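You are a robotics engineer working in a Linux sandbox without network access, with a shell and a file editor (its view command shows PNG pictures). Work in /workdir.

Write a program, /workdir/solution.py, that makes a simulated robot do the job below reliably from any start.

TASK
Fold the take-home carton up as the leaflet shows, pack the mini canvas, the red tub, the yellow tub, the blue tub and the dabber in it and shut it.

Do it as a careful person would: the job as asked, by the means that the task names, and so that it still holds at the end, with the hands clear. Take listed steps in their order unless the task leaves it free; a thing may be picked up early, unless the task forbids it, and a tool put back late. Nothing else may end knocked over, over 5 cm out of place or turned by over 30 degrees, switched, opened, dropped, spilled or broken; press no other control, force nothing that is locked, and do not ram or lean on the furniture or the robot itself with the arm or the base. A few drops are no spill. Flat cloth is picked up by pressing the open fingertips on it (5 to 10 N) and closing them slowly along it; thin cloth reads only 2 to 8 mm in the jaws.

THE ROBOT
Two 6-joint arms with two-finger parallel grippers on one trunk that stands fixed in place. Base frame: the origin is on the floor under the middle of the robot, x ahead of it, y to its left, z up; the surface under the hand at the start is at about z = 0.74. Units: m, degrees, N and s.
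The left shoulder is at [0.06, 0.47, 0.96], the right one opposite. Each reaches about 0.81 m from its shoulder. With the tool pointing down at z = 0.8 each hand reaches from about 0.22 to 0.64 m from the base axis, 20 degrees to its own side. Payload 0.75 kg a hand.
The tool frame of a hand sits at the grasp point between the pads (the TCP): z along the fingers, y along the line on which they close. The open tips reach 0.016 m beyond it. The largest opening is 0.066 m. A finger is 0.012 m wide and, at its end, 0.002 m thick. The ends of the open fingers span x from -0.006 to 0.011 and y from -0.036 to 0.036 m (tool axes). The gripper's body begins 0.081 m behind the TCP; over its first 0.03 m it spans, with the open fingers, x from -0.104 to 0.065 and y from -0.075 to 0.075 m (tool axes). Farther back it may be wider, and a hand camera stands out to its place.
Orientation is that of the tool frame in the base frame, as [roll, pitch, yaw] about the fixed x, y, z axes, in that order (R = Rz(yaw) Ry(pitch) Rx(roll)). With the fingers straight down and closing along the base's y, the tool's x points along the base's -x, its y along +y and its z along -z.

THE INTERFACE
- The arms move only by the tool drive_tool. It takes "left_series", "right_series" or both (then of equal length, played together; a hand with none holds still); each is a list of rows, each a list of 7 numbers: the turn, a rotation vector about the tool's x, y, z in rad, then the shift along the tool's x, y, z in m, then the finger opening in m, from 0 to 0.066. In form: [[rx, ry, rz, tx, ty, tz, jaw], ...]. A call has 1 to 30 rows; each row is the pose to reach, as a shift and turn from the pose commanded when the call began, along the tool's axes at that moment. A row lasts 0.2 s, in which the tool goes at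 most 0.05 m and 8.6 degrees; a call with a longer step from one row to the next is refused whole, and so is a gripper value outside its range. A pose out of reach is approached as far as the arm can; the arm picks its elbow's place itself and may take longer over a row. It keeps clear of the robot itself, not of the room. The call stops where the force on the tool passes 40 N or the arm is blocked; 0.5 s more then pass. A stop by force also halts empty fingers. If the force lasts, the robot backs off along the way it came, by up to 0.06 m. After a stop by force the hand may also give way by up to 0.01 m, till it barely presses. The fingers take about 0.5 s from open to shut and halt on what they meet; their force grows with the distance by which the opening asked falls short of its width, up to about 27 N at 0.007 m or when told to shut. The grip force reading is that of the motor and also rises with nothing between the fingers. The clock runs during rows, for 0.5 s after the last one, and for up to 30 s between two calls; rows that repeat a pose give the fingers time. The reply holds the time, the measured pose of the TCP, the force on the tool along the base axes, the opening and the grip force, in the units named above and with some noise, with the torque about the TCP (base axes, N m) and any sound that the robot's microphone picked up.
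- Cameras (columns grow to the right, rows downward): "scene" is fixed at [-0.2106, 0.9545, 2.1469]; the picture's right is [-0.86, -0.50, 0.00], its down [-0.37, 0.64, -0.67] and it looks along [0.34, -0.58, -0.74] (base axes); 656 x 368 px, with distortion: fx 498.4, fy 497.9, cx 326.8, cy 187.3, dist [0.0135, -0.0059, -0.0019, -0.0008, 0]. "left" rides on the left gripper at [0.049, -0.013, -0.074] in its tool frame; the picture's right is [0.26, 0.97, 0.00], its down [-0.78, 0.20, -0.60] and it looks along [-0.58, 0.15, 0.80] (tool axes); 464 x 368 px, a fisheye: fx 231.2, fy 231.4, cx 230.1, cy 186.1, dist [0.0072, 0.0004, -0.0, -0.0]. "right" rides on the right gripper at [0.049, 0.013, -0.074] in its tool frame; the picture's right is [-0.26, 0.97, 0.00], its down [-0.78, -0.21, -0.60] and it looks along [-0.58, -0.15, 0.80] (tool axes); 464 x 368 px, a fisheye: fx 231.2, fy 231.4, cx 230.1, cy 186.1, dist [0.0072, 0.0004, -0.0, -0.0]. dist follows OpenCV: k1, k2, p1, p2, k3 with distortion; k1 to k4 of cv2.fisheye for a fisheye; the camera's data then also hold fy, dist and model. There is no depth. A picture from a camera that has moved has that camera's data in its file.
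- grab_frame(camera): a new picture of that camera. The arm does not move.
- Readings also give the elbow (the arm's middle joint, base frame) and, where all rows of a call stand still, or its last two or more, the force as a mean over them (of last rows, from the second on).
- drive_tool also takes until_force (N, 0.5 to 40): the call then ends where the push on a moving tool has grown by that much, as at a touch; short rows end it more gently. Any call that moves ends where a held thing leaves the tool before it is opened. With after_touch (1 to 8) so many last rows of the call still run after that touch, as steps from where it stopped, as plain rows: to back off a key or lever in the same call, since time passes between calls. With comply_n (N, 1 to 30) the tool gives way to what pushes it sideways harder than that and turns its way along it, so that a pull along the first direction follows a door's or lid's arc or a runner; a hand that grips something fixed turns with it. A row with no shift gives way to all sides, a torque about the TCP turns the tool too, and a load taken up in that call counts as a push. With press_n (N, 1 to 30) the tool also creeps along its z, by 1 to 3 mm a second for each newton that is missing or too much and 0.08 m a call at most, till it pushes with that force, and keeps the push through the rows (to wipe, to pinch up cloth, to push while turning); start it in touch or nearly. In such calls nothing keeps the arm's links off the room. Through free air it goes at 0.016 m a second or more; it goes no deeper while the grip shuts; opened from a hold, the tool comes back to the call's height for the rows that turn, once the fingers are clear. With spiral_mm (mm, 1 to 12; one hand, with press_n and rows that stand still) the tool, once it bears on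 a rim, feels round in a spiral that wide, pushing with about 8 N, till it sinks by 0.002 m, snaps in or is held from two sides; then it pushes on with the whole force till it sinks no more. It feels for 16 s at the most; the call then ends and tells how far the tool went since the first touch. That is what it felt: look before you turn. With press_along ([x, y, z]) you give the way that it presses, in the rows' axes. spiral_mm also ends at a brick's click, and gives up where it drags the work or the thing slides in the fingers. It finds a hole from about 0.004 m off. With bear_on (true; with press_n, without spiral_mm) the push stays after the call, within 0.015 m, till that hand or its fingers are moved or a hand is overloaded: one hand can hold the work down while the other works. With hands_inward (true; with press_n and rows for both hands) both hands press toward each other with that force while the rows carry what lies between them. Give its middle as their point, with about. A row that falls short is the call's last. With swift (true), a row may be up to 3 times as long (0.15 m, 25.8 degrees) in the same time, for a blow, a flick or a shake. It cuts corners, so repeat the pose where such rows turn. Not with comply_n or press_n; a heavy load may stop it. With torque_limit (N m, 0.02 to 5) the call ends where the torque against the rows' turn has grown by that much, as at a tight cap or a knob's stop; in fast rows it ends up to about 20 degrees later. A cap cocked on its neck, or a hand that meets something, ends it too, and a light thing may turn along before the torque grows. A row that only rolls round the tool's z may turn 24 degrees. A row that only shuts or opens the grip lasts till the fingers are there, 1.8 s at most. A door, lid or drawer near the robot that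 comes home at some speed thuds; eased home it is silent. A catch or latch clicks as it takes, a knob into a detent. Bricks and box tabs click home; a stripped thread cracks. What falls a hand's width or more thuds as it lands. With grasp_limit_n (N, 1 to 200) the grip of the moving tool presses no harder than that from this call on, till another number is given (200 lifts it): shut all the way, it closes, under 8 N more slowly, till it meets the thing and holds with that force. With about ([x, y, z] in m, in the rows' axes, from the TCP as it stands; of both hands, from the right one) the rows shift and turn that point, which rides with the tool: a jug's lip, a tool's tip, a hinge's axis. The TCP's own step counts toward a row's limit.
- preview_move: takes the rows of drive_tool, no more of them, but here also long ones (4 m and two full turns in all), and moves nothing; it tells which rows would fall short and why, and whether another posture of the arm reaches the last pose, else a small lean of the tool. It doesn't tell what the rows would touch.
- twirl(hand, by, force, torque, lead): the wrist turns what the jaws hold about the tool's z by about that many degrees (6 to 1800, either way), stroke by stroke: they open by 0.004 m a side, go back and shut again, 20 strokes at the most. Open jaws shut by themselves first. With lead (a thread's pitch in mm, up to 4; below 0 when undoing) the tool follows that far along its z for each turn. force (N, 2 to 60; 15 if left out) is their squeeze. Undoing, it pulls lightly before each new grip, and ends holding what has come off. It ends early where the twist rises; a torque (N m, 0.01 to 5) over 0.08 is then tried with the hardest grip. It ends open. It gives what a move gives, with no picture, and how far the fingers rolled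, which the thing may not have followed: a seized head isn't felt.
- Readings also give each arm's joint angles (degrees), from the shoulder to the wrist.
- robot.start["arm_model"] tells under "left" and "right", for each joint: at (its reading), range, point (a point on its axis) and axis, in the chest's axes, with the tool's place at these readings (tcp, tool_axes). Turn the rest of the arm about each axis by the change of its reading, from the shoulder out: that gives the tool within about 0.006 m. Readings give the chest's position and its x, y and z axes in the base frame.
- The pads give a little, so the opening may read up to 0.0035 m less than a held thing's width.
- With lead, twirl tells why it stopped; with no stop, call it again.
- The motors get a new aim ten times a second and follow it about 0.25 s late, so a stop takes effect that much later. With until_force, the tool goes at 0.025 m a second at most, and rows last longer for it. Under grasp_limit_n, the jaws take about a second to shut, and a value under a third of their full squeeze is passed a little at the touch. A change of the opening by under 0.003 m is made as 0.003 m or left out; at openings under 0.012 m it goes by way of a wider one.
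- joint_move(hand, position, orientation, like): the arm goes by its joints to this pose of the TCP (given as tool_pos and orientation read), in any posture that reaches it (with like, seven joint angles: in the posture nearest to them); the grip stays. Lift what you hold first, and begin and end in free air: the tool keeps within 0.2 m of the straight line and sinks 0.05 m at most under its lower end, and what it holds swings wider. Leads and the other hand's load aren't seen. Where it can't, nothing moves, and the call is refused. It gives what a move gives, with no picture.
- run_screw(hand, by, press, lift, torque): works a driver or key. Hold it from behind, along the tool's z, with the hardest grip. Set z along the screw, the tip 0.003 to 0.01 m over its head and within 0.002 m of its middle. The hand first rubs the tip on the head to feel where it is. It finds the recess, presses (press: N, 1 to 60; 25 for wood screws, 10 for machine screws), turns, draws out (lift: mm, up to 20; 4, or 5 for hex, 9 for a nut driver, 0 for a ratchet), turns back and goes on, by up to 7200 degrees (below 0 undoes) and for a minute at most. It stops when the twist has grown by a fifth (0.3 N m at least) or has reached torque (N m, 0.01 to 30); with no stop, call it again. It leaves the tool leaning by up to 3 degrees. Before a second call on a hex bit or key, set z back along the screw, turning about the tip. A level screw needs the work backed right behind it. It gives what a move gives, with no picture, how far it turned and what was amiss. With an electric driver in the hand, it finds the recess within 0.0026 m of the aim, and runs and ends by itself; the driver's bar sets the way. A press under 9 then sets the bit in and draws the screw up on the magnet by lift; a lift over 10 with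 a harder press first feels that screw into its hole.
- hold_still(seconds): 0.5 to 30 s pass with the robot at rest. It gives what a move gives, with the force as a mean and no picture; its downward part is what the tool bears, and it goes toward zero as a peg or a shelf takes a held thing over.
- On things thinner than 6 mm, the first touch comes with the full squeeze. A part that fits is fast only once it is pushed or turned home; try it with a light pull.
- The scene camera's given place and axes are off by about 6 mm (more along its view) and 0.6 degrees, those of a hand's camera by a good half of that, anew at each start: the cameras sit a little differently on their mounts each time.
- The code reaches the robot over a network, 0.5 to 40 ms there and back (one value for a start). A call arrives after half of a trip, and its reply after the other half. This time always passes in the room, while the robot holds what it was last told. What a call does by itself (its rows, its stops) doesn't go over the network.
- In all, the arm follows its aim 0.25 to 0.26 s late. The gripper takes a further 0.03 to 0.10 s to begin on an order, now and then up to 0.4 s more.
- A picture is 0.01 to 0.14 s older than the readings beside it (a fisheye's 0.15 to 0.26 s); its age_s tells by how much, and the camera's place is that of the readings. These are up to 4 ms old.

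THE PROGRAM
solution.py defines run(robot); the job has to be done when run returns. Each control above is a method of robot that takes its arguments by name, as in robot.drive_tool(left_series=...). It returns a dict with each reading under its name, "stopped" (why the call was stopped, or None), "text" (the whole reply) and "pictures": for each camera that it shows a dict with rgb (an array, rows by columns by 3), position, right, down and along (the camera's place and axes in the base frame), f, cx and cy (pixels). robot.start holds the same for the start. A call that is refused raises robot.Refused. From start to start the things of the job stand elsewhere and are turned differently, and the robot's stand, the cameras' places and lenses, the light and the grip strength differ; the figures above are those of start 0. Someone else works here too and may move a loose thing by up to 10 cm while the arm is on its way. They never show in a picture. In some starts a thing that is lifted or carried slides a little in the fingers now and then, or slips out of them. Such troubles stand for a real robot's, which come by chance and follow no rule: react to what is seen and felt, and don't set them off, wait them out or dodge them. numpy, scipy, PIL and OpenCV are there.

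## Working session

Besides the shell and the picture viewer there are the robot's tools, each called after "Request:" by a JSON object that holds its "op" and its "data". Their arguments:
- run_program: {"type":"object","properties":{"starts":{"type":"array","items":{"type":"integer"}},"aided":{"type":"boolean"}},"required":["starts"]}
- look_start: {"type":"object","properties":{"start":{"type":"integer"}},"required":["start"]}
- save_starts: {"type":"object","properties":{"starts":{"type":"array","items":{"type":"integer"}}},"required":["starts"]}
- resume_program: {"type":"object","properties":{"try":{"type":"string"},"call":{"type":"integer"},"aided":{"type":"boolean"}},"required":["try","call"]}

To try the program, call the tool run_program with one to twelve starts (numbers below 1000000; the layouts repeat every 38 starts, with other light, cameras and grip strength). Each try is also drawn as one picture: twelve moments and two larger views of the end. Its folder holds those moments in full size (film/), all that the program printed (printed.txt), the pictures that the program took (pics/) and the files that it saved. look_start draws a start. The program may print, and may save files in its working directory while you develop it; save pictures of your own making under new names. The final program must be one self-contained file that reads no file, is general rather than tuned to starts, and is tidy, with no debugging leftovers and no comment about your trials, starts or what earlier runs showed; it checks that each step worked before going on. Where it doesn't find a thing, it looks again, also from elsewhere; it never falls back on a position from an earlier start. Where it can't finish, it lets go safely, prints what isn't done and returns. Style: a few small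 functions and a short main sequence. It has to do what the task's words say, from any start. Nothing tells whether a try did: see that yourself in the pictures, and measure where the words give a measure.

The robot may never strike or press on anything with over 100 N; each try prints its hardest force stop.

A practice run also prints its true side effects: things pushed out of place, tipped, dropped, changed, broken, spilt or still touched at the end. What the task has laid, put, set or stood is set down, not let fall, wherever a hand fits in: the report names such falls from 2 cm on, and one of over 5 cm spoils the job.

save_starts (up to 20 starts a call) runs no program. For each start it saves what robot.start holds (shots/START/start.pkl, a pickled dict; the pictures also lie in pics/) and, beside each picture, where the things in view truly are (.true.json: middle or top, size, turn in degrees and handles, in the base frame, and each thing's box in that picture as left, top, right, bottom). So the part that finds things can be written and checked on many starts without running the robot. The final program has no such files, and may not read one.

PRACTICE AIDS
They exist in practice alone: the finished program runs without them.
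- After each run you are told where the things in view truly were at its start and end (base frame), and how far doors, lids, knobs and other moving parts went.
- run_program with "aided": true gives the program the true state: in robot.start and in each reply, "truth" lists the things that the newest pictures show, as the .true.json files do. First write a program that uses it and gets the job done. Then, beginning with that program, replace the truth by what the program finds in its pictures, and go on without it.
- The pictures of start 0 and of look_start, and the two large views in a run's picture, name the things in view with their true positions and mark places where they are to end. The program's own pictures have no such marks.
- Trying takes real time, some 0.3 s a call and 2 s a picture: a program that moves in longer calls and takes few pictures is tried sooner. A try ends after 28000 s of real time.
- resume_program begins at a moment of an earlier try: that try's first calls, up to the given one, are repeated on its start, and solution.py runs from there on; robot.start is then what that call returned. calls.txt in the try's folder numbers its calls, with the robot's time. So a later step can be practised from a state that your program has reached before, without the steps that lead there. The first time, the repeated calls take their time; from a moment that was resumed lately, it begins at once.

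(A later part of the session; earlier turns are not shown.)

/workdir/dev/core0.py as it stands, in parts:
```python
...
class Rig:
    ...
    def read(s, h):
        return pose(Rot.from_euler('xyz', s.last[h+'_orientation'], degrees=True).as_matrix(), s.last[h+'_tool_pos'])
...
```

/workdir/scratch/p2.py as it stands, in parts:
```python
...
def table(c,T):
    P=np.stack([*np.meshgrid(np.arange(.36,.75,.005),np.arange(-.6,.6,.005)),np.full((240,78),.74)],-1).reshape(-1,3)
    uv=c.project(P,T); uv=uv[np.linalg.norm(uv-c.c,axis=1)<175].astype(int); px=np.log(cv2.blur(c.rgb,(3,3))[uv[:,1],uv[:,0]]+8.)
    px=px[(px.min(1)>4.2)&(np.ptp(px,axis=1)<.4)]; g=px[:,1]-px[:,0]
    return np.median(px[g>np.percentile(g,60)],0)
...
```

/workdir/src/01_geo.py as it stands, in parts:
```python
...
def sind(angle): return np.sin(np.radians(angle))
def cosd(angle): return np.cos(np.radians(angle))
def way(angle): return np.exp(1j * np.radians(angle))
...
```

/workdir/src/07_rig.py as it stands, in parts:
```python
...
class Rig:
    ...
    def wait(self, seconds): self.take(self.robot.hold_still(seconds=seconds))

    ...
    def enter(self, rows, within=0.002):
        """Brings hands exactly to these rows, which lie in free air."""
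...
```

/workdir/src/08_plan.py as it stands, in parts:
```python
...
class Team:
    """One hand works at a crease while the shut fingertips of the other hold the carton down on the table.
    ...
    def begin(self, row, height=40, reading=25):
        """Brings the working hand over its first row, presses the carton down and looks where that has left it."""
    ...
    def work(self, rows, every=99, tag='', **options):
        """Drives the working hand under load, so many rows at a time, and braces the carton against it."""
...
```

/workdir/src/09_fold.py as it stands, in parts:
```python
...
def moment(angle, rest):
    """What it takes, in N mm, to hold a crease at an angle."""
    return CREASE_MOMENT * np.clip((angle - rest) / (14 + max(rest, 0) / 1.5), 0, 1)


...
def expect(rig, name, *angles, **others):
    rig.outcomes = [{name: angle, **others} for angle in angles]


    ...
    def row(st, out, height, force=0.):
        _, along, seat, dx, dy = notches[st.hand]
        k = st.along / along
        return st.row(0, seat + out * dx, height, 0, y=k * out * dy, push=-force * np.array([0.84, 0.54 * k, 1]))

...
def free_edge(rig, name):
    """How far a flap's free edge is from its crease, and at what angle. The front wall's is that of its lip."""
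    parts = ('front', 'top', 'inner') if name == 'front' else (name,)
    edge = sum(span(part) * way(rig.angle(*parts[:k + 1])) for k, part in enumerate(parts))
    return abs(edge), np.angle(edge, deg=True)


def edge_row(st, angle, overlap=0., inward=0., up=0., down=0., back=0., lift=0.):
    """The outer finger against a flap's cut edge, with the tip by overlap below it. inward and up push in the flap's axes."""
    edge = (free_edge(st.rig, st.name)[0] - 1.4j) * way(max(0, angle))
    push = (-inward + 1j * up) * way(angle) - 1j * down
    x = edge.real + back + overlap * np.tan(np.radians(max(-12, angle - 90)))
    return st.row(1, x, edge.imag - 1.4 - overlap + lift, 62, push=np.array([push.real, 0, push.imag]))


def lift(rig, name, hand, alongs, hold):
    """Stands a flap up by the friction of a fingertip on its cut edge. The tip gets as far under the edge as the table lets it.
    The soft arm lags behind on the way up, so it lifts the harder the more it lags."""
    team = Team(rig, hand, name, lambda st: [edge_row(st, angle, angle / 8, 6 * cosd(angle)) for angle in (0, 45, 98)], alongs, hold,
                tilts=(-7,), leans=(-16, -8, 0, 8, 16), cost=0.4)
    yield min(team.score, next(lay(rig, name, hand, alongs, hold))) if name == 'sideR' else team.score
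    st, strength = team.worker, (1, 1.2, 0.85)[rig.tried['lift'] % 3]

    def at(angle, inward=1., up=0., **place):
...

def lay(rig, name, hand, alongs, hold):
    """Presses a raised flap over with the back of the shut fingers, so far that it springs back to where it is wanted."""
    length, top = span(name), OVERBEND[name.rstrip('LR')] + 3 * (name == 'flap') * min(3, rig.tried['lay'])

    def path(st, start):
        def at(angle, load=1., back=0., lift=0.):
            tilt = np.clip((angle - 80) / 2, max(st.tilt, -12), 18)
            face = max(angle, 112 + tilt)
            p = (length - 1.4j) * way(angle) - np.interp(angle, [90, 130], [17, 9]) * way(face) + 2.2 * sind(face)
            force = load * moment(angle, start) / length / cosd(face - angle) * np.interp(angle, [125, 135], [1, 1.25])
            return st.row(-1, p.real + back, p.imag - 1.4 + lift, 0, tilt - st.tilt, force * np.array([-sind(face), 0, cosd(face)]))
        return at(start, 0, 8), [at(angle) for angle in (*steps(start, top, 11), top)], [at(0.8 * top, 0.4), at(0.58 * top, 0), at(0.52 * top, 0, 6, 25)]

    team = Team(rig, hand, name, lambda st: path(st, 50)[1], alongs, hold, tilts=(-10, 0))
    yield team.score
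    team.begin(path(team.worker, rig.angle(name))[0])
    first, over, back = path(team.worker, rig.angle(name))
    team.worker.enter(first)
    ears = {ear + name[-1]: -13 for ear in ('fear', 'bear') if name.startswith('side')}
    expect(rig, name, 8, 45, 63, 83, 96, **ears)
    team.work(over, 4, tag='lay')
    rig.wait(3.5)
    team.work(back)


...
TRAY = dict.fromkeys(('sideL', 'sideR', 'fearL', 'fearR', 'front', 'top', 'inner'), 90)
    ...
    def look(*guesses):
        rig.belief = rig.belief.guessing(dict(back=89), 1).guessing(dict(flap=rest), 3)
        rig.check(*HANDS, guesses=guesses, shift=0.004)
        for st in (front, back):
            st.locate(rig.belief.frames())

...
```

```bash
cd /workdir; python3 - <<'E'
p='src/09_fold.py'; s=open(p).read()
a=s.index('def lift('); b=s.index('def lay(')
s=s[:a]+'''def swing_up(team, name, top, strength):
    """Sets the fingertip against a flap's edge, as far under it as the table allows, and takes it up. The soft arm lags behind,
    so it lifts the harder the more it lags. Tells whether the edge has stayed on the finger."""
    st, (length, start) = team.worker, np.maximum(free_edge(team.rig, name), 0)
    height = length * sind(start)

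    def at(angle, inward=1., up=0., **place):
        inward *= strength * np.interp(angle, [8, 25, 45, 70, 90], [10, 8, 5.5, 2, 0] if top > 45 else [10, 10, 9, 9, 9]) * (48 / length) ** 0.5
        return edge_row(st, angle, np.interp(angle, [48, 85], [min(13, height), 13]), inward, up + moment(angle, start) / length, **place)

    st.enter(at(start, 0, back=5, lift=4))
    down = 3.5 * (height < 8)
    team.work([at(start, 0, down=share * down, back=back) for share, back in ((0.5, 4), (1, 3))])
    team.work([at(start, inward, down=down, back=back) for inward, back in ((0, -1), (0.7, 0), (1, 0), (1, 0))], tag='edge')
    slowly = (0.4, 0.9, 1.5, 2.3, 3.3, 4.5, 6, 8) if down else (1, 4, 8)
    team.work([at(start, down=share * down) for share in (0.65, 0.3, 0) if down] + [at(start + more) for more in slowly], tag='up')
    angle, up = start + 8, 0.
    for _ in range(12):
        miss = team.miss() / way(angle)
        if angle >= top and miss.imag < 5 or miss.real > 16:
            break
        up = np.clip(up + 0.25 * miss.imag, -2, 5)
        *_, angle = angles = np.linspace(angle, min(top, angle + np.clip(17 - 40 * miss.imag / length, 3, 20)), 4)[1:]
        team.work([at(angle, up=up) for angle in angles], tag=f'up {angle:.0f} {up:.1f}')
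    return miss.real <= 16


def lift(rig, name, hand, alongs, hold):
    """Stands a flap up with a fingertip. A flat one is first raised by friction on its cut edge, so that it stays off the table."""
    team = Team(rig, hand, name, lambda st: [edge_row(st, angle, angle / 8, 6 * cosd(angle)) for angle in (0, 45, 98)], alongs, hold,
                tilts=(-7,), leans=(-16, -8, 0, 8, 16), cost=0.4)
    yield min(team.score, next(lay(rig, name, hand, alongs, hold))) if name == 'sideR' else team.score
    st = team.worker
    team.begin(edge_row(st, 0, back=5, lift=5), reading=28)
    for strength in (1, 1, 1.2):
        st.enter(edge_row(st, 0, back=8, lift=7))
        st.look(guesses=rig.outcomes or [{}], shift=0.004)
        length, start = free_edge(rig, name)
        top = 98 if length * sind(start) > 3.5 else 42
        expect(rig, name, max(start, 1), 10, 20, *[32, 45, 58] * (top > 45))
        if swing_up(team, name, top, strength * (1, 1.1, 0.85)[rig.tried['lift'] % 3]) and top > 45:
            rig.wait(1.5)
            return team.work([st.row(1, 12, length - 6, 62), st.row(1, length / 2, length + 14, 62), st.row(1, length + 8, length + 10, 62)])
        team.work([edge_row(st, 30, 0, 5), edge_row(st, 22, back=5), edge_row(st, 18, back=16)])


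'''+s[b:]
open(p,'w').write(s)
E
cat > scratch/lift.sh <<'E'
GREP='^(UPSET|GAVEUP|ERROR|ACT|MOVE)|Error' W=60 timeout 570 python3 sim/batch.py - "C=(.39,-.135,0),edge=.25,off=1,mu_f=.8,mu_c=.45,fold=TRAY(),opts=dict(log=1,first='wingR',upto='bearR',until=200)" "seed=1" "seed=2,kp=[50,140,120,50,30,9],fr=[.3,3.5,2,.9,.3,.15],M0=.17" "seed=3,fold=None,C=(.39,-.11,5),o=dict(first='sideR',upto='fearR')" "seed=4,fold=E(78,76),C=(.40,-.08,0),o=dict(first='front',until=40),kp=[50,140,120,50,30,9],fr=[.3,3.5,2,.9,.3,.15],M0=.17" | sed -e ':a;N;$!ba;s/\n   / | /g' | cut -c1-500
E
bash scratch/lift.sh;  for k in 1 3; do grep -hE ' (up|edge) |->' scratch/batch$k.txt | sed 's/| \[0.*//' | cut -c1-120 | head -24; done
```

```text
--0 seed=1: t=214 at [ 0.386 -0.087] -1 peak 28 front=90 top=90 inner=90 back=41 lid=-4 flap=63 sideL=90 fearL=90 bearL=89 wingL=95 sideR=90 fearR=90 bearR=89 wingR=95 | ACT wingR lift 6.3 | ACT wingR lay 10.3 | ACT wingL lift 6.0 | ACT wingL lay 9.6 | ACT flap lift 5.7 | ACT flap lay 9.2 | MOVE carry [ 0.385 -0.085] 0 | ACT back lift_lid 10.3 | ACT back raise_back 9.6
--1 seed=2,kp=[50,140,120,50,30,9],fr=[.3,3.5,2,.9,.3,.15],M0=.17: t=224 at [ 0.391 -0.132] -5 peak 27 front=90 top=90 inner=90 flap=48 sideL=90 fearL=90 bearL=89 wingL=95 sideR=90 fearR=90 bearR=89 wingR=88 | ACT wingR lift 6.0 | ACT wingR lay 10.3 | ACT wingR lay 11.3 | ACT wingL lift 5.9 | ACT wingL lift 5.5 | ACT wingL lay 10.4 | ACT flap lift 5.7
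--2 seed=3,fold=None,C=(.39,-.11,5),o=dict(first='sideR',upto='fearR'): t=110 at [ 0.394 -0.114] 5 peak 27 sideL=77 sideR=77 | ACT sideR lift 3.8 | ACT sideR lay 11.9 | ACT sideL lift 3.5 | ACT sideL lay 8.9
--3 seed=4,fold=E(78,76),C=(.40,-.08,0),o=dict(first='front',until=40),kp=[50,140,120,50,30,9],fr=[.3,3.5,2,.9,.3,.15],M0=.17: t=58 at [ 0.405 -0.075] -2 peak 25 front=46 top=49 sideL=78 fearL=76 bearL=76 sideR=78 fearR=76 bearR=76 | ACT front lift 11.9 | ACT front crease_lip 5.7
 #19 edge | l [98 216  6] e[2 1 1] F[12 -1 0] gap 62.6/2 | hold 27 | front=90 top=90 inner=90 sideL=90 fearL=90 bearL=89
 #20 up | l [96 216  7] e[-0 1 -4] F[16 -5 -9] gap 63.0/4 | hold 26 | 
 #21 up 21 0.9 | l [95 216 15] e[1 1 -5] F[18 -6 -10] gap 63.4/5 | hold 26 | wingR=12 
 #22 up 34 2.1 | l [92 217 24] e[2 1 -4] F[18 -6 -8] gap 63.3/5 | hold 26 | wingR=24 
 #23 up 42 3.2 | l [89 216 30] e[2 1 -2] F[17 -5 -6] gap 63.2/5 | hold 26 | wingR=34 
 #31 edge | l [95 215  6] e[1 -0 1] F[11 -1 -1] gap 62.5/2 | hold 24 | wingR=12 
 #32 up | l [93 215  8] e[1 -0 -3] F[16 -6 -7] gap 63.0/4 | hold 24 | wingR=14 
 #33 up 35 0.8 | l [90 215 17] e[2 -0 -2] F[15 -6 -8] gap 63.0/4 | hold 24 | wingR=29 
 #34 up 50 1.5 | l [84 215 25] e[3 -0 -2] F[14 -6 -7] gap 62.9/3 | hold 23 | wingR=42 
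 #35 up 63 2.4 | l [77 215 31] e[3 -0 0] F[13 -5 -7] gap 62.7/3 | hold 23 | wingR=57 
 #36 up 77 3.1 | l [66 215 35] e[2 -1 2] F[12 -4 -6] gap 62.6/2 | hold 23 | wingR=74 
 #37 up 93 3.5 | l [59 215 35] e[3 -1 1] F[13 -5 -6] gap 62.8/3 | hold 23 | wingR=84 
 #38 up 98 4.2 | l [55 215 35] e[2 -1 1] F[13 -5 -5] gap 62.7/3 | hold 23 | wingR=92 
  -> 44 t=40 [ 0.389 -0.133] 0 front=90(90) top=90(90) inner=90(90) sideL=90(90) fearL=90(90) bearL=89(89) sideR=90(90) 
  -> 64 t=62 [ 0.39  -0.134] 1 wingR=86(86)
  -> 83 t=81 [ 0.39  -0.134] 2
 #99 edge | l [-95 223  4] e[1 2 1] F[-12  5 10] gap 63.0/4 | hold 23 | wingR=88 
 #100 up | l [-94 225  4] e[2 4 -4] F[-9 -1 -8] gap 63.0/4 | hold 22 | 
 #101 up 22 1.0 | l [-91 229 10] e[3 8 -8] F[-9 -1 -10] gap 63.1/4 | hold 22 | wingL=8 
 #102 up 33 2.5 | l [-52 239 24] e[38 19 -1] F[0 -0 -8] gap 62.0/0 | hold 21 | wingL=-0 
 #109 edge | l [-96 221  5] e[0 1 2] F[-12  4 10] gap 63.0/4 | hold 21 | 
 #110 up | l [-93 224  5] e[3 3 -4] F[-8 -2 -8] gap 63.0/4 | hold 21 | 
 #111 up 23 0.8 | l [-90 227 12] e[3 6 -7] F[-8 -1 -10] gap 63.1/4 | hold 20 | wingL=7 
 #112 up 35 2.0 | l [-55 239 24] e[34 19 -2] F[0 -0 -8] gap 62.0/0 | hold 20 | wingL=0 
 #18 edge | r [-5 -165  4] e[-5 1 0] F[-5 -9 10] gap 62.6/2 | hold 24 | sideL=78 fearL=76 bearL=76 sideR=78 fearR=76 bea
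 #19 up | r [-5 -164  12] e[-5 0 -6] F[0 -5 -10] gap 62.7/3 | hold 24 | front=3 top=2 inner=2 
 #20 up 23 1.5 | r [-5 -158  37] e[-5 -0 -5] F[0 -5 -9] gap 62.7/3 | hold 24 | front=11 top=9 inner=8 
 #21 up 38 2.7 | r [-5 -145  60] e[-5 0 -5] F[0 -5 -8] gap 62.8/3 | hold 24 | front=23 top=13 inner=12 
 #22 up 42 3.6 | r [-5 -139  68] e[-5 1 -3] F[0 -6 -7] gap 62.8/3 | hold 24 | front=28 
 #30 edge | r [-2 -162  4] e[-2 0 0] F[-4 -9 7] gap 62.6/2 | hold 24 | front=8 top=-1 inner=-1 
 #31 up | r [-2 -160  12] e[-2 -1 -5] F[1 -4 -9] gap 62.6/2 | hold 23 | front=11 top=1 inner=1 
 #32 up 30 1.3 | r [-2 -151  37] e[-2 -1 -4] F[1 -4 -9] gap 62.6/2 | hold 23 | front=21 top=7 inner=6 
 #33 up 45 2.4 | r [-2 -135  59] e[-2 -1 -4] F[1 -4 -8] gap 62.5/2 | hold 23 | front=34 top=10 inner=9 
 #34 up 61 3.1 | r [-2 -107  78] e[-2 5 -1] F[-1 -3 -4] gap 62.3/1 | hold 23 | front=55 fearL=79 fearR=79 
 #35 up 80 2.1 | r [-3 -79 90] e[-3 3 0] F[-6 -7 6] gap 62.3/1 | hold 23 | front=77 top=6 inner=5 fearL=86 fearR=86 
 #36 up 98 1.4 | r [-3 -57 91] e[-3 -2 -0] F[-6 -8 6] gap 62.3/1 | hold 23 | front=91 top=8 fearL=92 fearR=92 
 #37 up 98 1.7 | r [-3 -56 91] e[-3 -1 -0] F[-6 -8 6] gap 62.4/1 | hold 23 | inner=7 
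  -> 43 t=39 [ 0.4   -0.081] 0 front=45(46) sideL=78(78) fearL=76(76) bearL=76(76) sideR=79(78) fearR=77(76) bearR=76(76
  -> 57 t=58 [ 0.406 -0.077] -2 top=50(49)
```

```bash
cd /workdir; ls; ls runs | tail -5; wc -l src/*.py; cat b.sh
```

```text
__pycache__
b.sh
dev
f.sh
g.sh
old
pics
r.sh
runs
scratch
seg.sh
shots
sim
solution.py
src
start0
042_start2
042_start3
042_start7
042_start8
042_start9
   65 src/01_geo.py
   64 src/02_kin.py
   92 src/03_model.py
   92 src/04_view.py
  136 src/05_track.py
   92 src/06_find.py
  257 src/07_rig.py
  173 src/08_plan.py
  464 src/09_fold.py
  139 src/10_pack.py
  208 src/11_job.py
 1782 total
#!/bin/bash
# b.sh "OPT dict" [extra dev files]: development build
cd /workdir; O=${1:-"{}"}; shift; { cat src/[01]*.py; echo; echo "OPT = $O"; cat dev/lab2.py; for f in "$@"; do cat dev/$f; done; } > solution.py; python3 -m py_compile solution.py
```

```bash
cd /workdir; cat src/09_fold.py
```

```text
# ---------------------------------------------------------------- Folding
# Each action first plans and yields its score; only if it is taken further does it move the arms. Before it touches the
# carton it tells the rig which crease angles it may leave behind.

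CREASE_MOMENT = 170.
OVERBEND = dict(side=149, front=141, wing=172, flap=114)


def moment(angle, rest):
    """What it takes, in N mm, to hold a crease at an angle."""
    return CREASE_MOMENT * np.clip((angle - rest) / (14 + max(rest, 0) / 1.5), 0, 1)


def span(name):
    return SPAN[name.rstrip('LR')]


def expect(rig, name, *angles, **others):
    rig.outcomes = [{name: angle, **others} for angle in angles]


def moved(move, row, push=STILL):
    return move @ row[0], row[1], move[:3, :3] @ row[2] + push


def swung(rig, name, row, angle):
    """A row carried round a crease that lies on the table."""
    carton = rig.belief.carton()
    point, turn = apply(carton, PANELS[name][1]), rot(carton[:3, :3] @ PANELS[name][2], angle)
    return moved(pose(turn, point - turn @ point), row)


def grip_row(st, radius, gap=0., clear=0.):
    """The fingers on both faces of a standing flap."""
    angle = st.rig.angle(st.name)
    p = (radius + clear) * way(angle)
    return st.row(0, p.real, p.imag - 1.4, gap, angle - 90)


def slide(rig, target):
    """Puts a fingertip into two opposite notches of the flat blank, and takes it over the table between them."""
    notches = {'left': ('back', -104, 54.5, 8.5, 17), 'right': ('front', 94.6, 57.7, 13, 9)}

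    def row(st, out, height, force=0.):
        _, along, seat, dx, dy = notches[st.hand]
        k = st.along / along
        return st.row(0, seat + out * dx, height, 0, y=k * out * dy, push=-force * np.array([0.84, 0.54 * k, 1]))

    def stance(hand, k, beside=()):
        def path(st): return [moved(m, row(st, 0.5, 0)) for m in (np.eye(4), target @ inv(rig.belief.carton()))]
        st = choose(rig, hand, notches[hand][0], path, [k * notches[hand][1]], (0, -12, -24, -34), (-30, -15, 0, 15, 30), 0.08, beside)
        before, after = (apply(T, TIP)[0] - rig.near_edge for T, _, _ in path(st))
        st.score -= 30 * (before < 0.01 and after > max(-0.01, before))
        return st, path(st)

    pairs = [(right, stance('left', k, rows)[0]) for k in (1, -1) for right, rows in [stance('right', k)]]
    both = max(pairs, key=lambda pair: min(st.score for st in pair))
    yield min(st.score for st in both) if max(rig.belief.angles().values()) < 25 else -np.inf
    approach(rig, {st: (row(st, 1, 0), 50) for st in both})
    rig.enter({st.hand: row(st, 1, 10) for st in both}, 0.003)
    rig.outcomes = [{}]
    rig.drive({st.hand: [row(st, 1, -2.8, 0.5), row(st, 0.5, -2.8, 1.5), row(st, 0, -2.8, 2)] for st in both})
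    move = target @ inv(rig.belief.carton())
    drag = {hand: unit((move @ rig.wanted(hand) - rig.wanted(hand))[:3, 3]) for hand in HANDS}
    rig.drive({st.hand: [moved(move, row(st, 0, -2.8, 2), drag[st.hand])] for st in both}, 0.012, 2.5)
    rig.belief = rig.belief.placed(target)
    rig.drive({st.hand: [moved(move, row(st, *at)) for at in ((0.25, -1), (0.7, 4), (0.7, 15))] for st in both})


def carry(rig, target):
    """Takes the carton by a standing side and draws it over the table."""
    def path(st):
        move, held = target @ inv(rig.belief.carton()), grip_row(st, 26)
        over = [moved(raised(m, 3), held) for m in (np.eye(4), move)] + [moved(move, held)]
        return [grip_row(st, 26, 30)], [held] * 2, over, [moved(move, grip_row(st, 26, 30, clear)) for clear in (0, 40)]

    st = max((choose(rig, hand, name, lambda st: sum(path(st), []), [along], cost=0.05) for name in ('sideL', 'sideR') if rig.angle(name) > 55
              for hand, along in (('right', 20), ('left', 45))), key=lambda st: st.score)
    yield st.score
    approach(rig, {st: (path(st)[0][0], 40)})
    first, grip, over, off = path(st)
    st.enter(first[0])
    rig.outcomes = [{}]
    rig.drive({st.hand: grip}, grasp_limit_n=16)
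    rig.drive({st.hand: over}, 0.015, 3)
    rig.belief = rig.belief.placed(target)
    rig.drive({st.hand: off})


def free_edge(rig, name):
    """How far a flap's free edge is from its crease, and at what angle. The front wall's is that of its lip."""
    parts = ('front', 'top', 'inner') if name == 'front' else (name,)
    edge = sum(span(part) * way(rig.angle(*parts[:k + 1])) for k, part in enumerate(parts))
    return abs(edge), np.angle(edge, deg=True)


def edge_row(st, angle, overlap=0., inward=0., up=0., down=0., back=0., lift=0.):
    """The outer finger against a flap's cut edge, with the tip by overlap below it. inward and up push in the flap's axes."""
    edge = (free_edge(st.rig, st.name)[0] - 1.4j) * way(max(0, angle))
    push = (-inward + 1j * up) * way(angle) - 1j * down
    x = edge.real + back + overlap * np.tan(np.radians(max(-12, angle - 90)))
    return st.row(1, x, edge.imag - 1.4 - overlap + lift, 62, push=np.array([push.real, 0, push.imag]))


def swing_up(team, name, top, strength):
    """Sets the fingertip against a flap's edge, as far under it as the table allows, and takes it up. The soft arm lags behind,
    so it lifts the harder the more it lags. Tells whether the edge has stayed on the finger."""
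    st, (length, start) = team.worker, np.maximum(free_edge(team.rig, name), 0)
    height = length * sind(start)

    def at(angle, inward=1., up=0., **place):
        inward *= strength * np.interp(angle, [8, 25, 45, 70, 90], [10, 8, 5.5, 2, 0] if top > 45 else [10, 10, 9, 9, 9]) * (48 / length) ** 0.5
        return edge_row(st, angle, np.interp(angle, [48, 85], [min(13, height), 13]), inward, up + moment(angle, start) / length, **place)

    st.enter(at(start, 0, back=5, lift=4))
    down = 3.5 * (height < 8)
    team.work([at(start, 0, down=share * down, back=back) for share, back in ((0.5, 4), (1, 3))])
    team.work([at(start, inward, down=down, back=back) for inward, back in ((0, -1), (0.7, 0), (1, 0), (1, 0))], tag='edge')
    slowly = (0.4, 0.9, 1.5, 2.3, 3.3, 4.5, 6, 8) if down else (1, 4, 8)
    team.work([at(start, down=share * down) for share in (0.65, 0.3, 0) if down] + [at(start + more) for more in slowly], tag='up')
    angle, up = start + 8, 0.
    for _ in range(12):
        miss = team.miss() / way(angle)
        if angle >= top and miss.imag < 5 or miss.real > 16:
            break
        up = np.clip(up + 0.25 * miss.imag, -2, 5)
        *_, angle = angles = np.linspace(angle, min(top, angle + np.clip(17 - 40 * miss.imag / length, 3, 20)), 4)[1:]
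        team.work([at(angle, up=up) for angle in angles], tag=f'up {angle:.0f} {up:.1f}')
    return miss.real <= 16


def lift(rig, name, hand, alongs, hold):
    """Stands a flap up with a fingertip. A flat one is first raised by friction on its cut edge, so that it stays off the table."""
    team = Team(rig, hand, name, lambda st: [edge_row(st, angle, angle / 8, 6 * cosd(angle)) for angle in (0, 45, 98)], alongs, hold,
                tilts=(-7,), leans=(-16, -8, 0, 8, 16), cost=0.4)
    yield min(team.score, next(lay(rig, name, hand, alongs, hold))) if name == 'sideR' else team.score
    st = team.worker
    team.begin(edge_row(st, 0, back=5, lift=5), reading=28)
    for strength in (1, 1, 1.2):
        st.enter(edge_row(st, 0, back=8, lift=7))
        st.look(guesses=rig.outcomes or [{}], shift=0.004)
        length, start = free_edge(rig, name)
        top = 98 if length * sind(start) > 3.5 else 42
        expect(rig, name, max(start, 1), 10, 20, *[32, 45, 58] * (top > 45))
        if swing_up(team, name, top, strength * (1, 1.1, 0.85)[rig.tried['lift'] % 3]) and top > 45:
            rig.wait(1.5)
            return team.work([st.row(1, 12, length - 6, 62), st.row(1, length / 2, length + 14, 62), st.row(1, length + 8, length + 10, 62)])
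        team.work([edge_row(st, 30, 0, 5), edge_row(st, 22, back=5), edge_row(st, 18, back=16)])


def lay(rig, name, hand, alongs, hold):
    """Presses a raised flap over with the back of the shut fingers, so far that it springs back to where it is wanted."""
    length, top = span(name), OVERBEND[name.rstrip('LR')] + 3 * (name == 'flap') * min(3, rig.tried['lay'])

    def path(st, start):
        def at(angle, load=1., back=0., lift=0.):
            tilt = np.clip((angle - 80) / 2, max(st.tilt, -12), 18)
            face = max(angle, 112 + tilt)
            p = (length - 1.4j) * way(angle) - np.interp(angle, [90, 130], [17, 9]) * way(face) + 2.2 * sind(face)
            force = load * moment(angle, start) / length / cosd(face - angle) * np.interp(angle, [125, 135], [1, 1.25])
            return st.row(-1, p.real + back, p.imag - 1.4 + lift, 0, tilt - st.tilt, force * np.array([-sind(face), 0, cosd(face)]))
        return at(start, 0, 8), [at(angle) for angle in (*steps(start, top, 11), top)], [at(0.8 * top, 0.4), at(0.58 * top, 0), at(0.52 * top, 0, 6, 25)]

    team = Team(rig, hand, name, lambda st: path(st, 50)[1], alongs, hold, tilts=(-10, 0))
    yield team.score
    team.begin(path(team.worker, rig.angle(name))[0])
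    first, over, back = path(team.worker, rig.angle(name))
    team.worker.enter(first)
    ears = {ear + name[-1]: -13 for ear in ('fear', 'bear') if name.startswith('side')}
    expect(rig, name, 8, 45, 63, 83, 96, **ears)
    team.work(over, 4, tag='lay')
    rig.wait(3.5)
    team.work(back)


def fold_ear(rig, name, hand, height=21):
    """The inner finger walks an ear round its crease. A back ear is then squeezed against its side wall, to clear the back wall's way;
    a front ear is left to spring against the front wall."""
    side, squeezes = 'side' + name[-1], 4 * (name.startswith('bear') or rig.tried['fold_ear'] > 1)
    along = 93.3 if name.startswith('bear') else -93.3
    on = Y * np.sign(along) * (1 if name[-1] == 'R' else -1)

    def path(st):
        wall, start = rig.angle(side), rig.angle(name)
        up, out = np.array([cosd(wall), 0, sind(wall)]), np.array([sind(wall), 0, -cosd(wall)])

        def at(angle, load=1., lift=0.):
            radius, face = np.interp(angle, [0, 70, 130], [47, 39, 37]), cosd(angle) * out + sind(angle) * on
            p = (height + lift) * up + radius * (cosd(angle) * on - sind(angle) * out) + face * (1.4 + st.bulge(-1, -face, 44 - height))
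            force = -load * 0.3 * moment(angle, start) / radius * (face if angle < 95 else 1.3 * on)
            return st.row(-1, p[0], p[2] - 1.4, np.clip(4 - p @ out + np.interp(angle, [70, 110], [15, 0]), 12, 66), push=force, y=p[1])

        inside = height * up - 5 * out
        pinch = [st.row(-1, inside[0], inside[2] - 1.4, 7, y=-31 * on[1], jaw=0)] * 2 if squeezes else []
        return [at(start - 14, 0)] + [at(angle) for angle in steps(start, 135, 13)], pinch, [at(135, 0.7), at(110, 0.3), at(68, 0), at(62, 0, 35)]

    def prop(st): return 1.4 + st.bulge(1, X, 46 / cosd(st.lean)) - 47 * cosd(84)

    team = Team(rig, hand, side, lambda st: sum(path(st)[:2], []), [along], (side, [-k * along for k in (0.6, 0.35, 0.8)], prop), (0, -15, 12),
                tilts=(-15, -8, 0), leans=(-42, *LEANS, 42))
    yield team.score
    team.begin(path(team.worker)[0][0])
    around, pinch, back = path(team.worker)
    team.worker.enter(around[0])
    expect(rig, name, -8, 20, 45, 68, 88, **{side: rig.angle(side)})
    team.work(around[1:], 6, tag=name)
    for _ in range(squeezes):
        team.work(pinch, grasp_limit_n=16, tag='pinch')
        if team.arm.gap < 0.002 or team.arm.grip > 12:
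            break
    rig.wait(1.5)
    team.work(back)


def crease_lip(rig):
    """Takes the lip of the half raised front wall by its faces, pushes the wall down on the table by it and bends it over."""
    def path(st):
        def at(wall, lip, gap=0., clear=0., down=0., tilt=None):
            p = (SPAN['front'] - 2) * way(wall) + clear * way(wall + lip)
            return st.row(0, p.real, p.imag - 1.4, gap, (wall + lip - 90 if tilt is None else tilt) - st.tilt, -down * Z)
        wall, lip, end = rig.angle('front'), rig.angle('top', 'inner'), st.tilt + 90
        first = max(wall + lip, 60)
        around = [at(wall, lip, 50, clear, tilt=first - 90) for clear in (64, 0)]
        bend = [at(angle, first - angle, down=4) for angle in np.linspace(wall, 8, 5)] + [at(7, angle - 7, down=5) for angle in np.linspace(first, end, 5)]
        return (around, [at(wall, lip, tilt=first - 90)] * 2, bend,
                [at(8, 0.7 * end, down=4)] + [at(32, 0.52 * end, *off) for off in ((0, 0), (44, 0), (44, 58))])

    st = max((choose(rig, hand, 'front', lambda st: sum(path(st), []), [0], (26, 18), (0, -8, 8, -18, 18)) for hand in HANDS), key=lambda st: st.score)
    yield st.score
    approach(rig, {st: (path(st)[0][0], 10)})
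    (over, first), grip, bend, off = path(st)
    st.enter(over)
    st.enter(first)
    rig.outcomes = [dict(front=front, top=top, inner=inner) for front, top, inner in ((16, 52, 2), (16, 28, 2), (16, 75, 2), (38, 52, 2), (40, 5, 2))]
    rig.drive({st.hand: grip}, grasp_limit_n=14)
    rig.state('grip', st.hand) #dev
    rig.drive({st.hand: bend[:5]})
    rig.state('down', st.hand) #dev
    rig.drive({st.hand: bend[5:]})
    rig.state('bend', st.hand) #dev
    rig.wait(3)
    rig.drive({st.hand: off})


def raised_row(row, mm):
    return raised(row[0], mm), *row[1:]


def lip_row(st, wall, lip, overlap, tilt, gap, inward=0., down=0., back=0.):
    """The inner fingertip on the outside of what hangs on a wall (the front's lip or the lid), by overlap short of its end.
    The outer one stands by gap behind the wall; with no gap the fingers are shut."""
    top, length = (SPAN['top'], SPAN['inner']) if st.name == 'front' else (0, SPAN['lid'])
    edge, slope = SPAN[st.name] * way(wall) + top * way(wall + lip / 2) + (length - 1.4j) * way(wall + lip), max(wall + lip, 112 + tilt)
    p = edge - min(overlap, (edge.imag - 2) / max(sind(slope), 0.01)) * way(slope) + back
    gap = 0 if gap is None else np.clip(gap + (1.4 + (p * way(-wall)).imag) / sind(wall - tilt), 0, 64)
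    return st.row(-1, p.real, p.imag - 1.4, gap, tilt, np.array([-inward, 0, -down]))


# Arguments of lip_row: wall, lip, overlap, tilt, gap, inward, down.
RAISE = [(30, 20, 22, -45, None, 0.5, 0), (55, 12, 22, -45, None, 0.5, 0), (72, 10, 30, -48, None, 0.5, 0), (78, 10, 100, -50, None, 1, 0),
         (80, 10, 158, -50, None, 2, 0), (89, 10, 162, -50, None, 3, 0)]
AJAR = 66
TRAY = dict.fromkeys(('sideL', 'sideR', 'fearL', 'fearR', 'front', 'top', 'inner'), 90)
CLOSED = dict.fromkeys(('bearL', 'bearR', 'back', 'lid', 'wingL', 'wingR', 'flap'), 90)


def wall_row(st, angle, load=1., back=0.):
    """The shut fingers behind the top of the front wall."""
    top = (SPAN['front'] - 1.4j) * way(angle)
    p = top - min(11, top.imag - 2) * way(max(angle, 66)) + back
    force = load * moment(angle, st.rig.angle('front')) / 42 * 1j * way(max(angle, 55))
    return st.row(-1, p.real, p.imag - 1.4, 0, -46, np.array([force.real, 0, force.imag]))


def roll_row(st, wall, lip, gap=0, jam=0., press=0., load=1., back=0., nearer=0.):
    overlap, tilt, inward, down = (np.interp(wall + lip, [100, 148, 170, 197, 215], column)
                                   for column in ([19, 19, 21, 25, 17], [-44, -56, -42, -18, -6], [1, 3, 0, 0, 1], [0, 1.5, 4, 7, 6]))
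    return lip_row(st, wall, lip, overlap + nearer, tilt, gap, load * max(jam, inward), load * down + press, back)


def roll_path(st, nearer=0.):
    """The inner finger turns the lip over and presses the ears down with it, which stands the sides up. The outer one jams them
    with the wall, so that the lip can let the ears spring back. Then the inner one rolls the lip down and hooks its edge."""
    wall, lip = max(32, st.rig.angle('front')), st.rig.angle('top', 'inner')
    hook = [st.row(-1, -29.6, z, 31, push=np.array([-1, 0, -down]), jaw=30) for z, down in ((20, 6), (10, 6), (1, 4), (0, 3))]
    if lip > 135:
        return [st.row(-1, -38, z, 50) for z in (60, 28)], [], hook
    turn = [roll_row(st, wall, lip, 30, load=0, back=back) for back in (-12j * way(wall + lip), 0)]
    turn += [roll_row(st, angle, lip + more, gap) for angle, more, gap in ((58, 8, 26), (68, 14, 18), (76, 16, 9), (80, 19, 2)) if angle > wall]
    seat = [roll_row(st, angle, lip, 0, jam, press, nearer=nearer) for angle, lip, jam, press in
            ((82, 86, 0, 0), (83, 99, 0, 2), (84, 107, 0, 4), (87, 108, 2, 4), (90, 106, 8, 4), (90, 102, 9, 2))]
    seat += [roll_row(st, 90, lip, 0, jam) for lip, jam in ((84, 10), (64, 10), (64, 10), (80, 9), (95, 6), (112, 3))]
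    return turn, seat, [roll_row(st, 90, 125)] + hook


def roll_front(rig):
    """Stands the front wall up, rolls it over the ears and squeezes it till its tabs click into their slots."""
    team = Team(rig, 'right', 'front', lambda st: sum(roll_path(st), []), [0], ('front', [0, -20, 20, -40, 40], 150), later=TRAY, leans=(-18, -8, 0, 8))
    yield team.score
    st, arm = team.worker, team.arm
    def astride(z, gap, down=0.): return st.row(0, -3.4, z, gap, push=-down * Z)
    def squeeze(jaw): team.work([st.row(1, 1.4, 0, max(9.6, arm.gap * 1000 - 3), push=-2 * Z, jaw=jaw)] * 2, grasp_limit_n=200, tag=f'jaw {jaw:.1f}')

    team.begin(roll_path(st)[0][0])
    for more in (0, 6):
        wall, lip = rig.angle('front'), dict(top=rig.angle('top'), inner=rig.angle('inner'))
        if wall < 32 - more / 2:
            rig.drive({st.hand: [raised_row(wall_row(st, wall, 0, 45), mm) for mm in (85, 30)]})
            st.enter(wall_row(st, wall, 0, 14))
            expect(rig, 'front', 16, 30, 44, **lip)
            team.work([wall_row(st, angle) for angle in (*steps(wall, 90 + more, 10), 90 + more)], 4, tag='wall')
            rig.wait(2.5)
            team.work([wall_row(st, 60, 0), wall_row(st, 45, 0, 15), raised_row(wall_row(st, 45, 0, 20), 50)])
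            st.look(guesses=rig.outcomes, shift=0.005)
    (first, *turn), seat, hook = roll_path(st)
    st.enter(first)
    rig.outcomes = [TRAY] + [dict(zip(('front', 'top', 'inner'), angles)) for angles in ((80, 78, 65), (60, 70, 28), (54, 60, 5), (35, 35, 2), (12, 25, 0))]
    team.work(turn, 2, tag='over')
    for _ in range(3):
        team.work(seat, 2, tag='over')
        if team.miss().imag > -6 or not seat:
            break
        seat = roll_path(st, 9)[1]
    team.work(hook, 2, tag='over')
    team.work([st.row(1, 1.4, 0, jaw, push=-2 * Z) for jaw in (25, 20, 16)], tag='pinch')
    while arm.gap > 0.0091 and arm.jaw > 0.002:
        squeeze(arm.jaw * 1000 - 3.1)
    for jaw in min(8.6, arm.gap * 1000) + np.array([0.4, -2.8, 0.4]):
        squeeze(jaw)
    team.work([astride(0, 14, 2), astride(0, 24, 2), astride(4, 24), astride(50, 30), astride(85, 66)], tag='up')
    st.look(guesses=rig.outcomes, shift=0.005)
    if rig.angle('front', 'top', 'inner') > 250:
        st.enter(astride(58, 0))
        team.work([astride(49, 0, 4)])
        bear(rig, st.hand, 30)
        team.work([astride(50, 0), astride(60, 0)])


def lift_lid(rig, top=56):
    """Takes the lid's flap and lifts the lid by it, pulling it straight, so that it stays off the table."""
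    def path(st):
        grip = grip_row(st, 20)
        up = [swung(rig, 'back', (*grip[:2], 2.5 * st.frame[:3, 0]), angle) for angle in (*np.linspace(4, top, 9), 0.7 * top, 0.4 * top)]
        return [grip_row(st, 20, 30, 45), grip_row(st, 20, 30)], [grip] * 2, up, [swung(rig, 'back', grip_row(st, 20, 34, clear), 0.4 * top) for clear in (0, 0, 50)]

    team = Team(rig, 'left', 'flap', lambda st: sum(path(st), []), [0], ('sideL', [-30, -10], 91))
    yield team.score
    team.begin(path(team.worker)[0][0], 10, 18)
    around, grip, up, off = path(team.worker)
    for row in around:
        team.worker.enter(row)
    rig.outcomes = [dict(back=back, lid=lid, flap=rig.angle('flap')) for back, lid in ((0, 0), (10, -2), (5, 12), (20, 0))]
    team.work(grip, grasp_limit_n=12, tag='grip')
    team.work(up, tag='lid')
    team.work(off)


def lid_path(st):
    """The shut fingers get under the lid's end, slide down to its crease as it rises, and press the back wall against its ears."""
    wall, lid = st.rig.angle('back'), st.rig.angle('lid')
    if wall + lid > 86:
        return [lip_row(st, wall, lid, 170, -48, None, back=32)] + [lip_row(st, angle, lid + 4, 170, -48, None, 3) for angle in steps(wall, 90, 10)[1:]]
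    behind_flap = 18 + SPAN['flap'] * max(0, cosd(wall + lid + st.rig.angle('flap')))
    rows = [lip_row(st, wall, lid, 22, -45, None, back=back) for back in (behind_flap, 0)]
    return rows + [lip_row(st, *row) for row in RAISE if row[0] + row[1] > wall + lid + 2]


def raise_back(rig):
    """Stands the back wall up against its ears, and lets it come back as far as it will."""
    team = Team(rig, 'left', 'back', lid_path, [0], ('sideL', [-30, -10], 91), later=dict(back=90, lid=30), leans=(0, *LEANS))
    yield team.score
    st = team.worker
    team.begin(lid_path(st)[0], 50, 18)
    first, *rows = lid_path(st)
    st.enter(first)
    rig.outcomes = [dict(back=back, lid=lid) for back, lid in ((46, 2), (35, 18), (36, 0), (20, 15), (8, 35), (10, 0))]
    team.work(rows, 3, tag='raise')
    rig.wait(2.5)
    team.work([lip_row(st, *at, -45, None) for at in ((80, 8, 150), (72, 8, 80), (55, 6, 40))] + [st.row(-1, 190, 170, 0, -45), st.row(-1, 190, 240, 0, -35)])


def lid_row(st, lid, down=0., inward=0., clear=0., tilt=-37., gap=64):
    """The inner fingertip on the lid, and the outer one behind the back wall."""
    p = 46.6j + (min(54, 50 / sind(lid)) - 1.4j) * way(90 + lid) + clear * (1 + 1j)
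    return st.row(-1, p.real, p.imag, gap, tilt, np.array([-inward, 0, -down]))


def before_wall(st, x, z=38, gap=0):
    return st.row(1, x, z, gap, -45)


def watching(st):
    """A row from which the hand's camera sees the whole front of the carton."""
    T, jaw, push = before_wall(st, 70, 90, 66)
    return shifted(T, 0.05 * T[:3, 0]), jaw, push


def tuck_row(st, lid, flap, push=0., down=0.):
    """The back of the shut fingers on the outside of the lid's flap."""
    p = SPAN['lid'] * way(90 - lid) - 193 + 46.6j + (30 + 3.5j) * way(90 - lid - flap)
    return st.row(1, p.real, p.imag, 0, -34, np.array([-push, 0, -down]))


def tuck(rig, front, back):
    """The right hand presses the flap in and takes it down behind the front wall, while the left one backs the carton."""
    lid, rest = rig.angle('back', 'lid') - 90, rig.angle('flap')
    front.enter(tuck_row(front, lid, rest - 22))
    rig.state('first', 'right', 'left') #dev
    for part in ([(lid, rest, 0, 0), (lid, 85, 2.5, 0), (lid, 100, 4, 0)], [(max(lid, 73), 114, 7, 0.5)], [(78, 112, 7.5, 1), (81, 109, 7.5, 2), (82, 108, 6, 3)]):
        rig.drive({'right': [tuck_row(front, *at) for at in part], 'left': [lid_row(back, AJAR + at[0] - lid, 3 + at[3], at[2]) for at in part]}, 0.012)
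        for arm in rig.arm.values():
            arm.catch_up(0.5, 1)
        rig.state('tuck', 'right', 'left', both=1) #dev
    rig.drive({'right': [tuck_row(front, 82, 104, 3, 3)] * 2, 'left': [lid_row(back, 86, 9, 3)] * 2})
    rig.state('tuck', 'right', 'left', both=1) #dev
    rig.drive({'right': [before_wall(front, -7, 52), before_wall(front, 10, 62), watching(front)], 'left': [lid_row(back, 84, 5, push) for push in (3, 1, 0)]})
    rig.state('in', 'right', 'left') #dev


def shut(rig, _):
    """The left hand swings the lid over, while the right one backs the carton; the flap is tucked in, and the lid pressed home.
    The flap springs against the front wall, and that keeps the lid shut."""
    def swing(st):
        lid = np.clip(rig.angle('lid') + 10, 38, AJAR)
        over = [lip_row(st, 90, lid - 8, 145, -46, None, 2.5, 1)]
        astride = [lid_row(st, lid, 2.5, 2, tilt=lid - 83, gap=gap) for gap in (0, 64)]
        return lid_path(st) + over + astride + [lid_row(st, angle, 3, 1.5, tilt=tilt) for angle, tilt in np.linspace((lid, lid - 83), (AJAR, -37), 4)[1:]]

    def look(*guesses):
        rig.belief = rig.belief.guessing(dict(back=89), 1).guessing(dict(flap=rest), 3)
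        rig.check(*HANDS, guesses=guesses, shift=0.004)
        for st in (front, back):
            st.locate(rig.belief.frames())

    leans = (0, -8, 8, -18, 18)
    front = choose(rig, 'right', 'front', lambda st: [before_wall(st, 2), watching(st), tuck_row(st, AJAR, 50), tuck_row(st, 83, 108, 9)], [0], leans=leans)
    back = choose(rig, 'left', 'back', lambda st: swing(st) + [lid_row(st, 90, 10)], [0], leans=leans, later=CLOSED)
    yield min(front.score, back.score)
    approach(rig, {front: (before_wall(front, 8), 40), back: (swing(back)[0], 50)})
    (first, *rows), rest = swing(back), rig.angle('flap')
    rig.enter({'right': before_wall(front, 8), 'left': first})
    front.enter(before_wall(front, 2.5))
    rig.outcomes = [CLOSED] + [dict(back=wall, lid=lid, flap=rest) for wall, lid in ((88, 82), (72, 70), (52, 52), (48, 35), (44, 12))]
    for k in range(0, len(rows), 3):
        rig.drive({'left': rows[k:k + 3]})
        rig.state('swing', 'left', 'right') #dev
        if (rig.tool('left') - rig.wanted('left'))[2, 3] > 0.012:
            rig.drive({'left': [lid_row(back, 40, clear=clear) for clear in (0, 10, 40)]})
            raise Upset('the lid is blocked')
        rig.arm['left'].catch_up(0.4, 1)
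    rig.drive({'right': [before_wall(front, 25), watching(front)], 'left': [lid_row(back, AJAR, 3.5)] * 2})
    look(*(dict(lid=AJAR + more) for more in (-14, -7, 0, 7, 15)))
    mark(rig, 'ajar') #dev
    if 52 < rig.angle('lid') < 77:
        tuck(rig, front, back)
        look(dict(lid=85, flap=92), dict(lid=77, flap=85), dict(lid=80, flap=50))
    if rig.angle('lid', 'flap') > 160:
        rig.drive({'left': [lid_row(back, 90, 6), lid_row(back, 90, 10)]})
        rig.state('home', 'left') #dev
        rig.wait(5)
    rig.drive({'left': [lid_row(back, min(88, rig.angle('lid')), clear=clear) for clear in (3, 15, 45)]})
    rig.state('off', 'left') #dev
```

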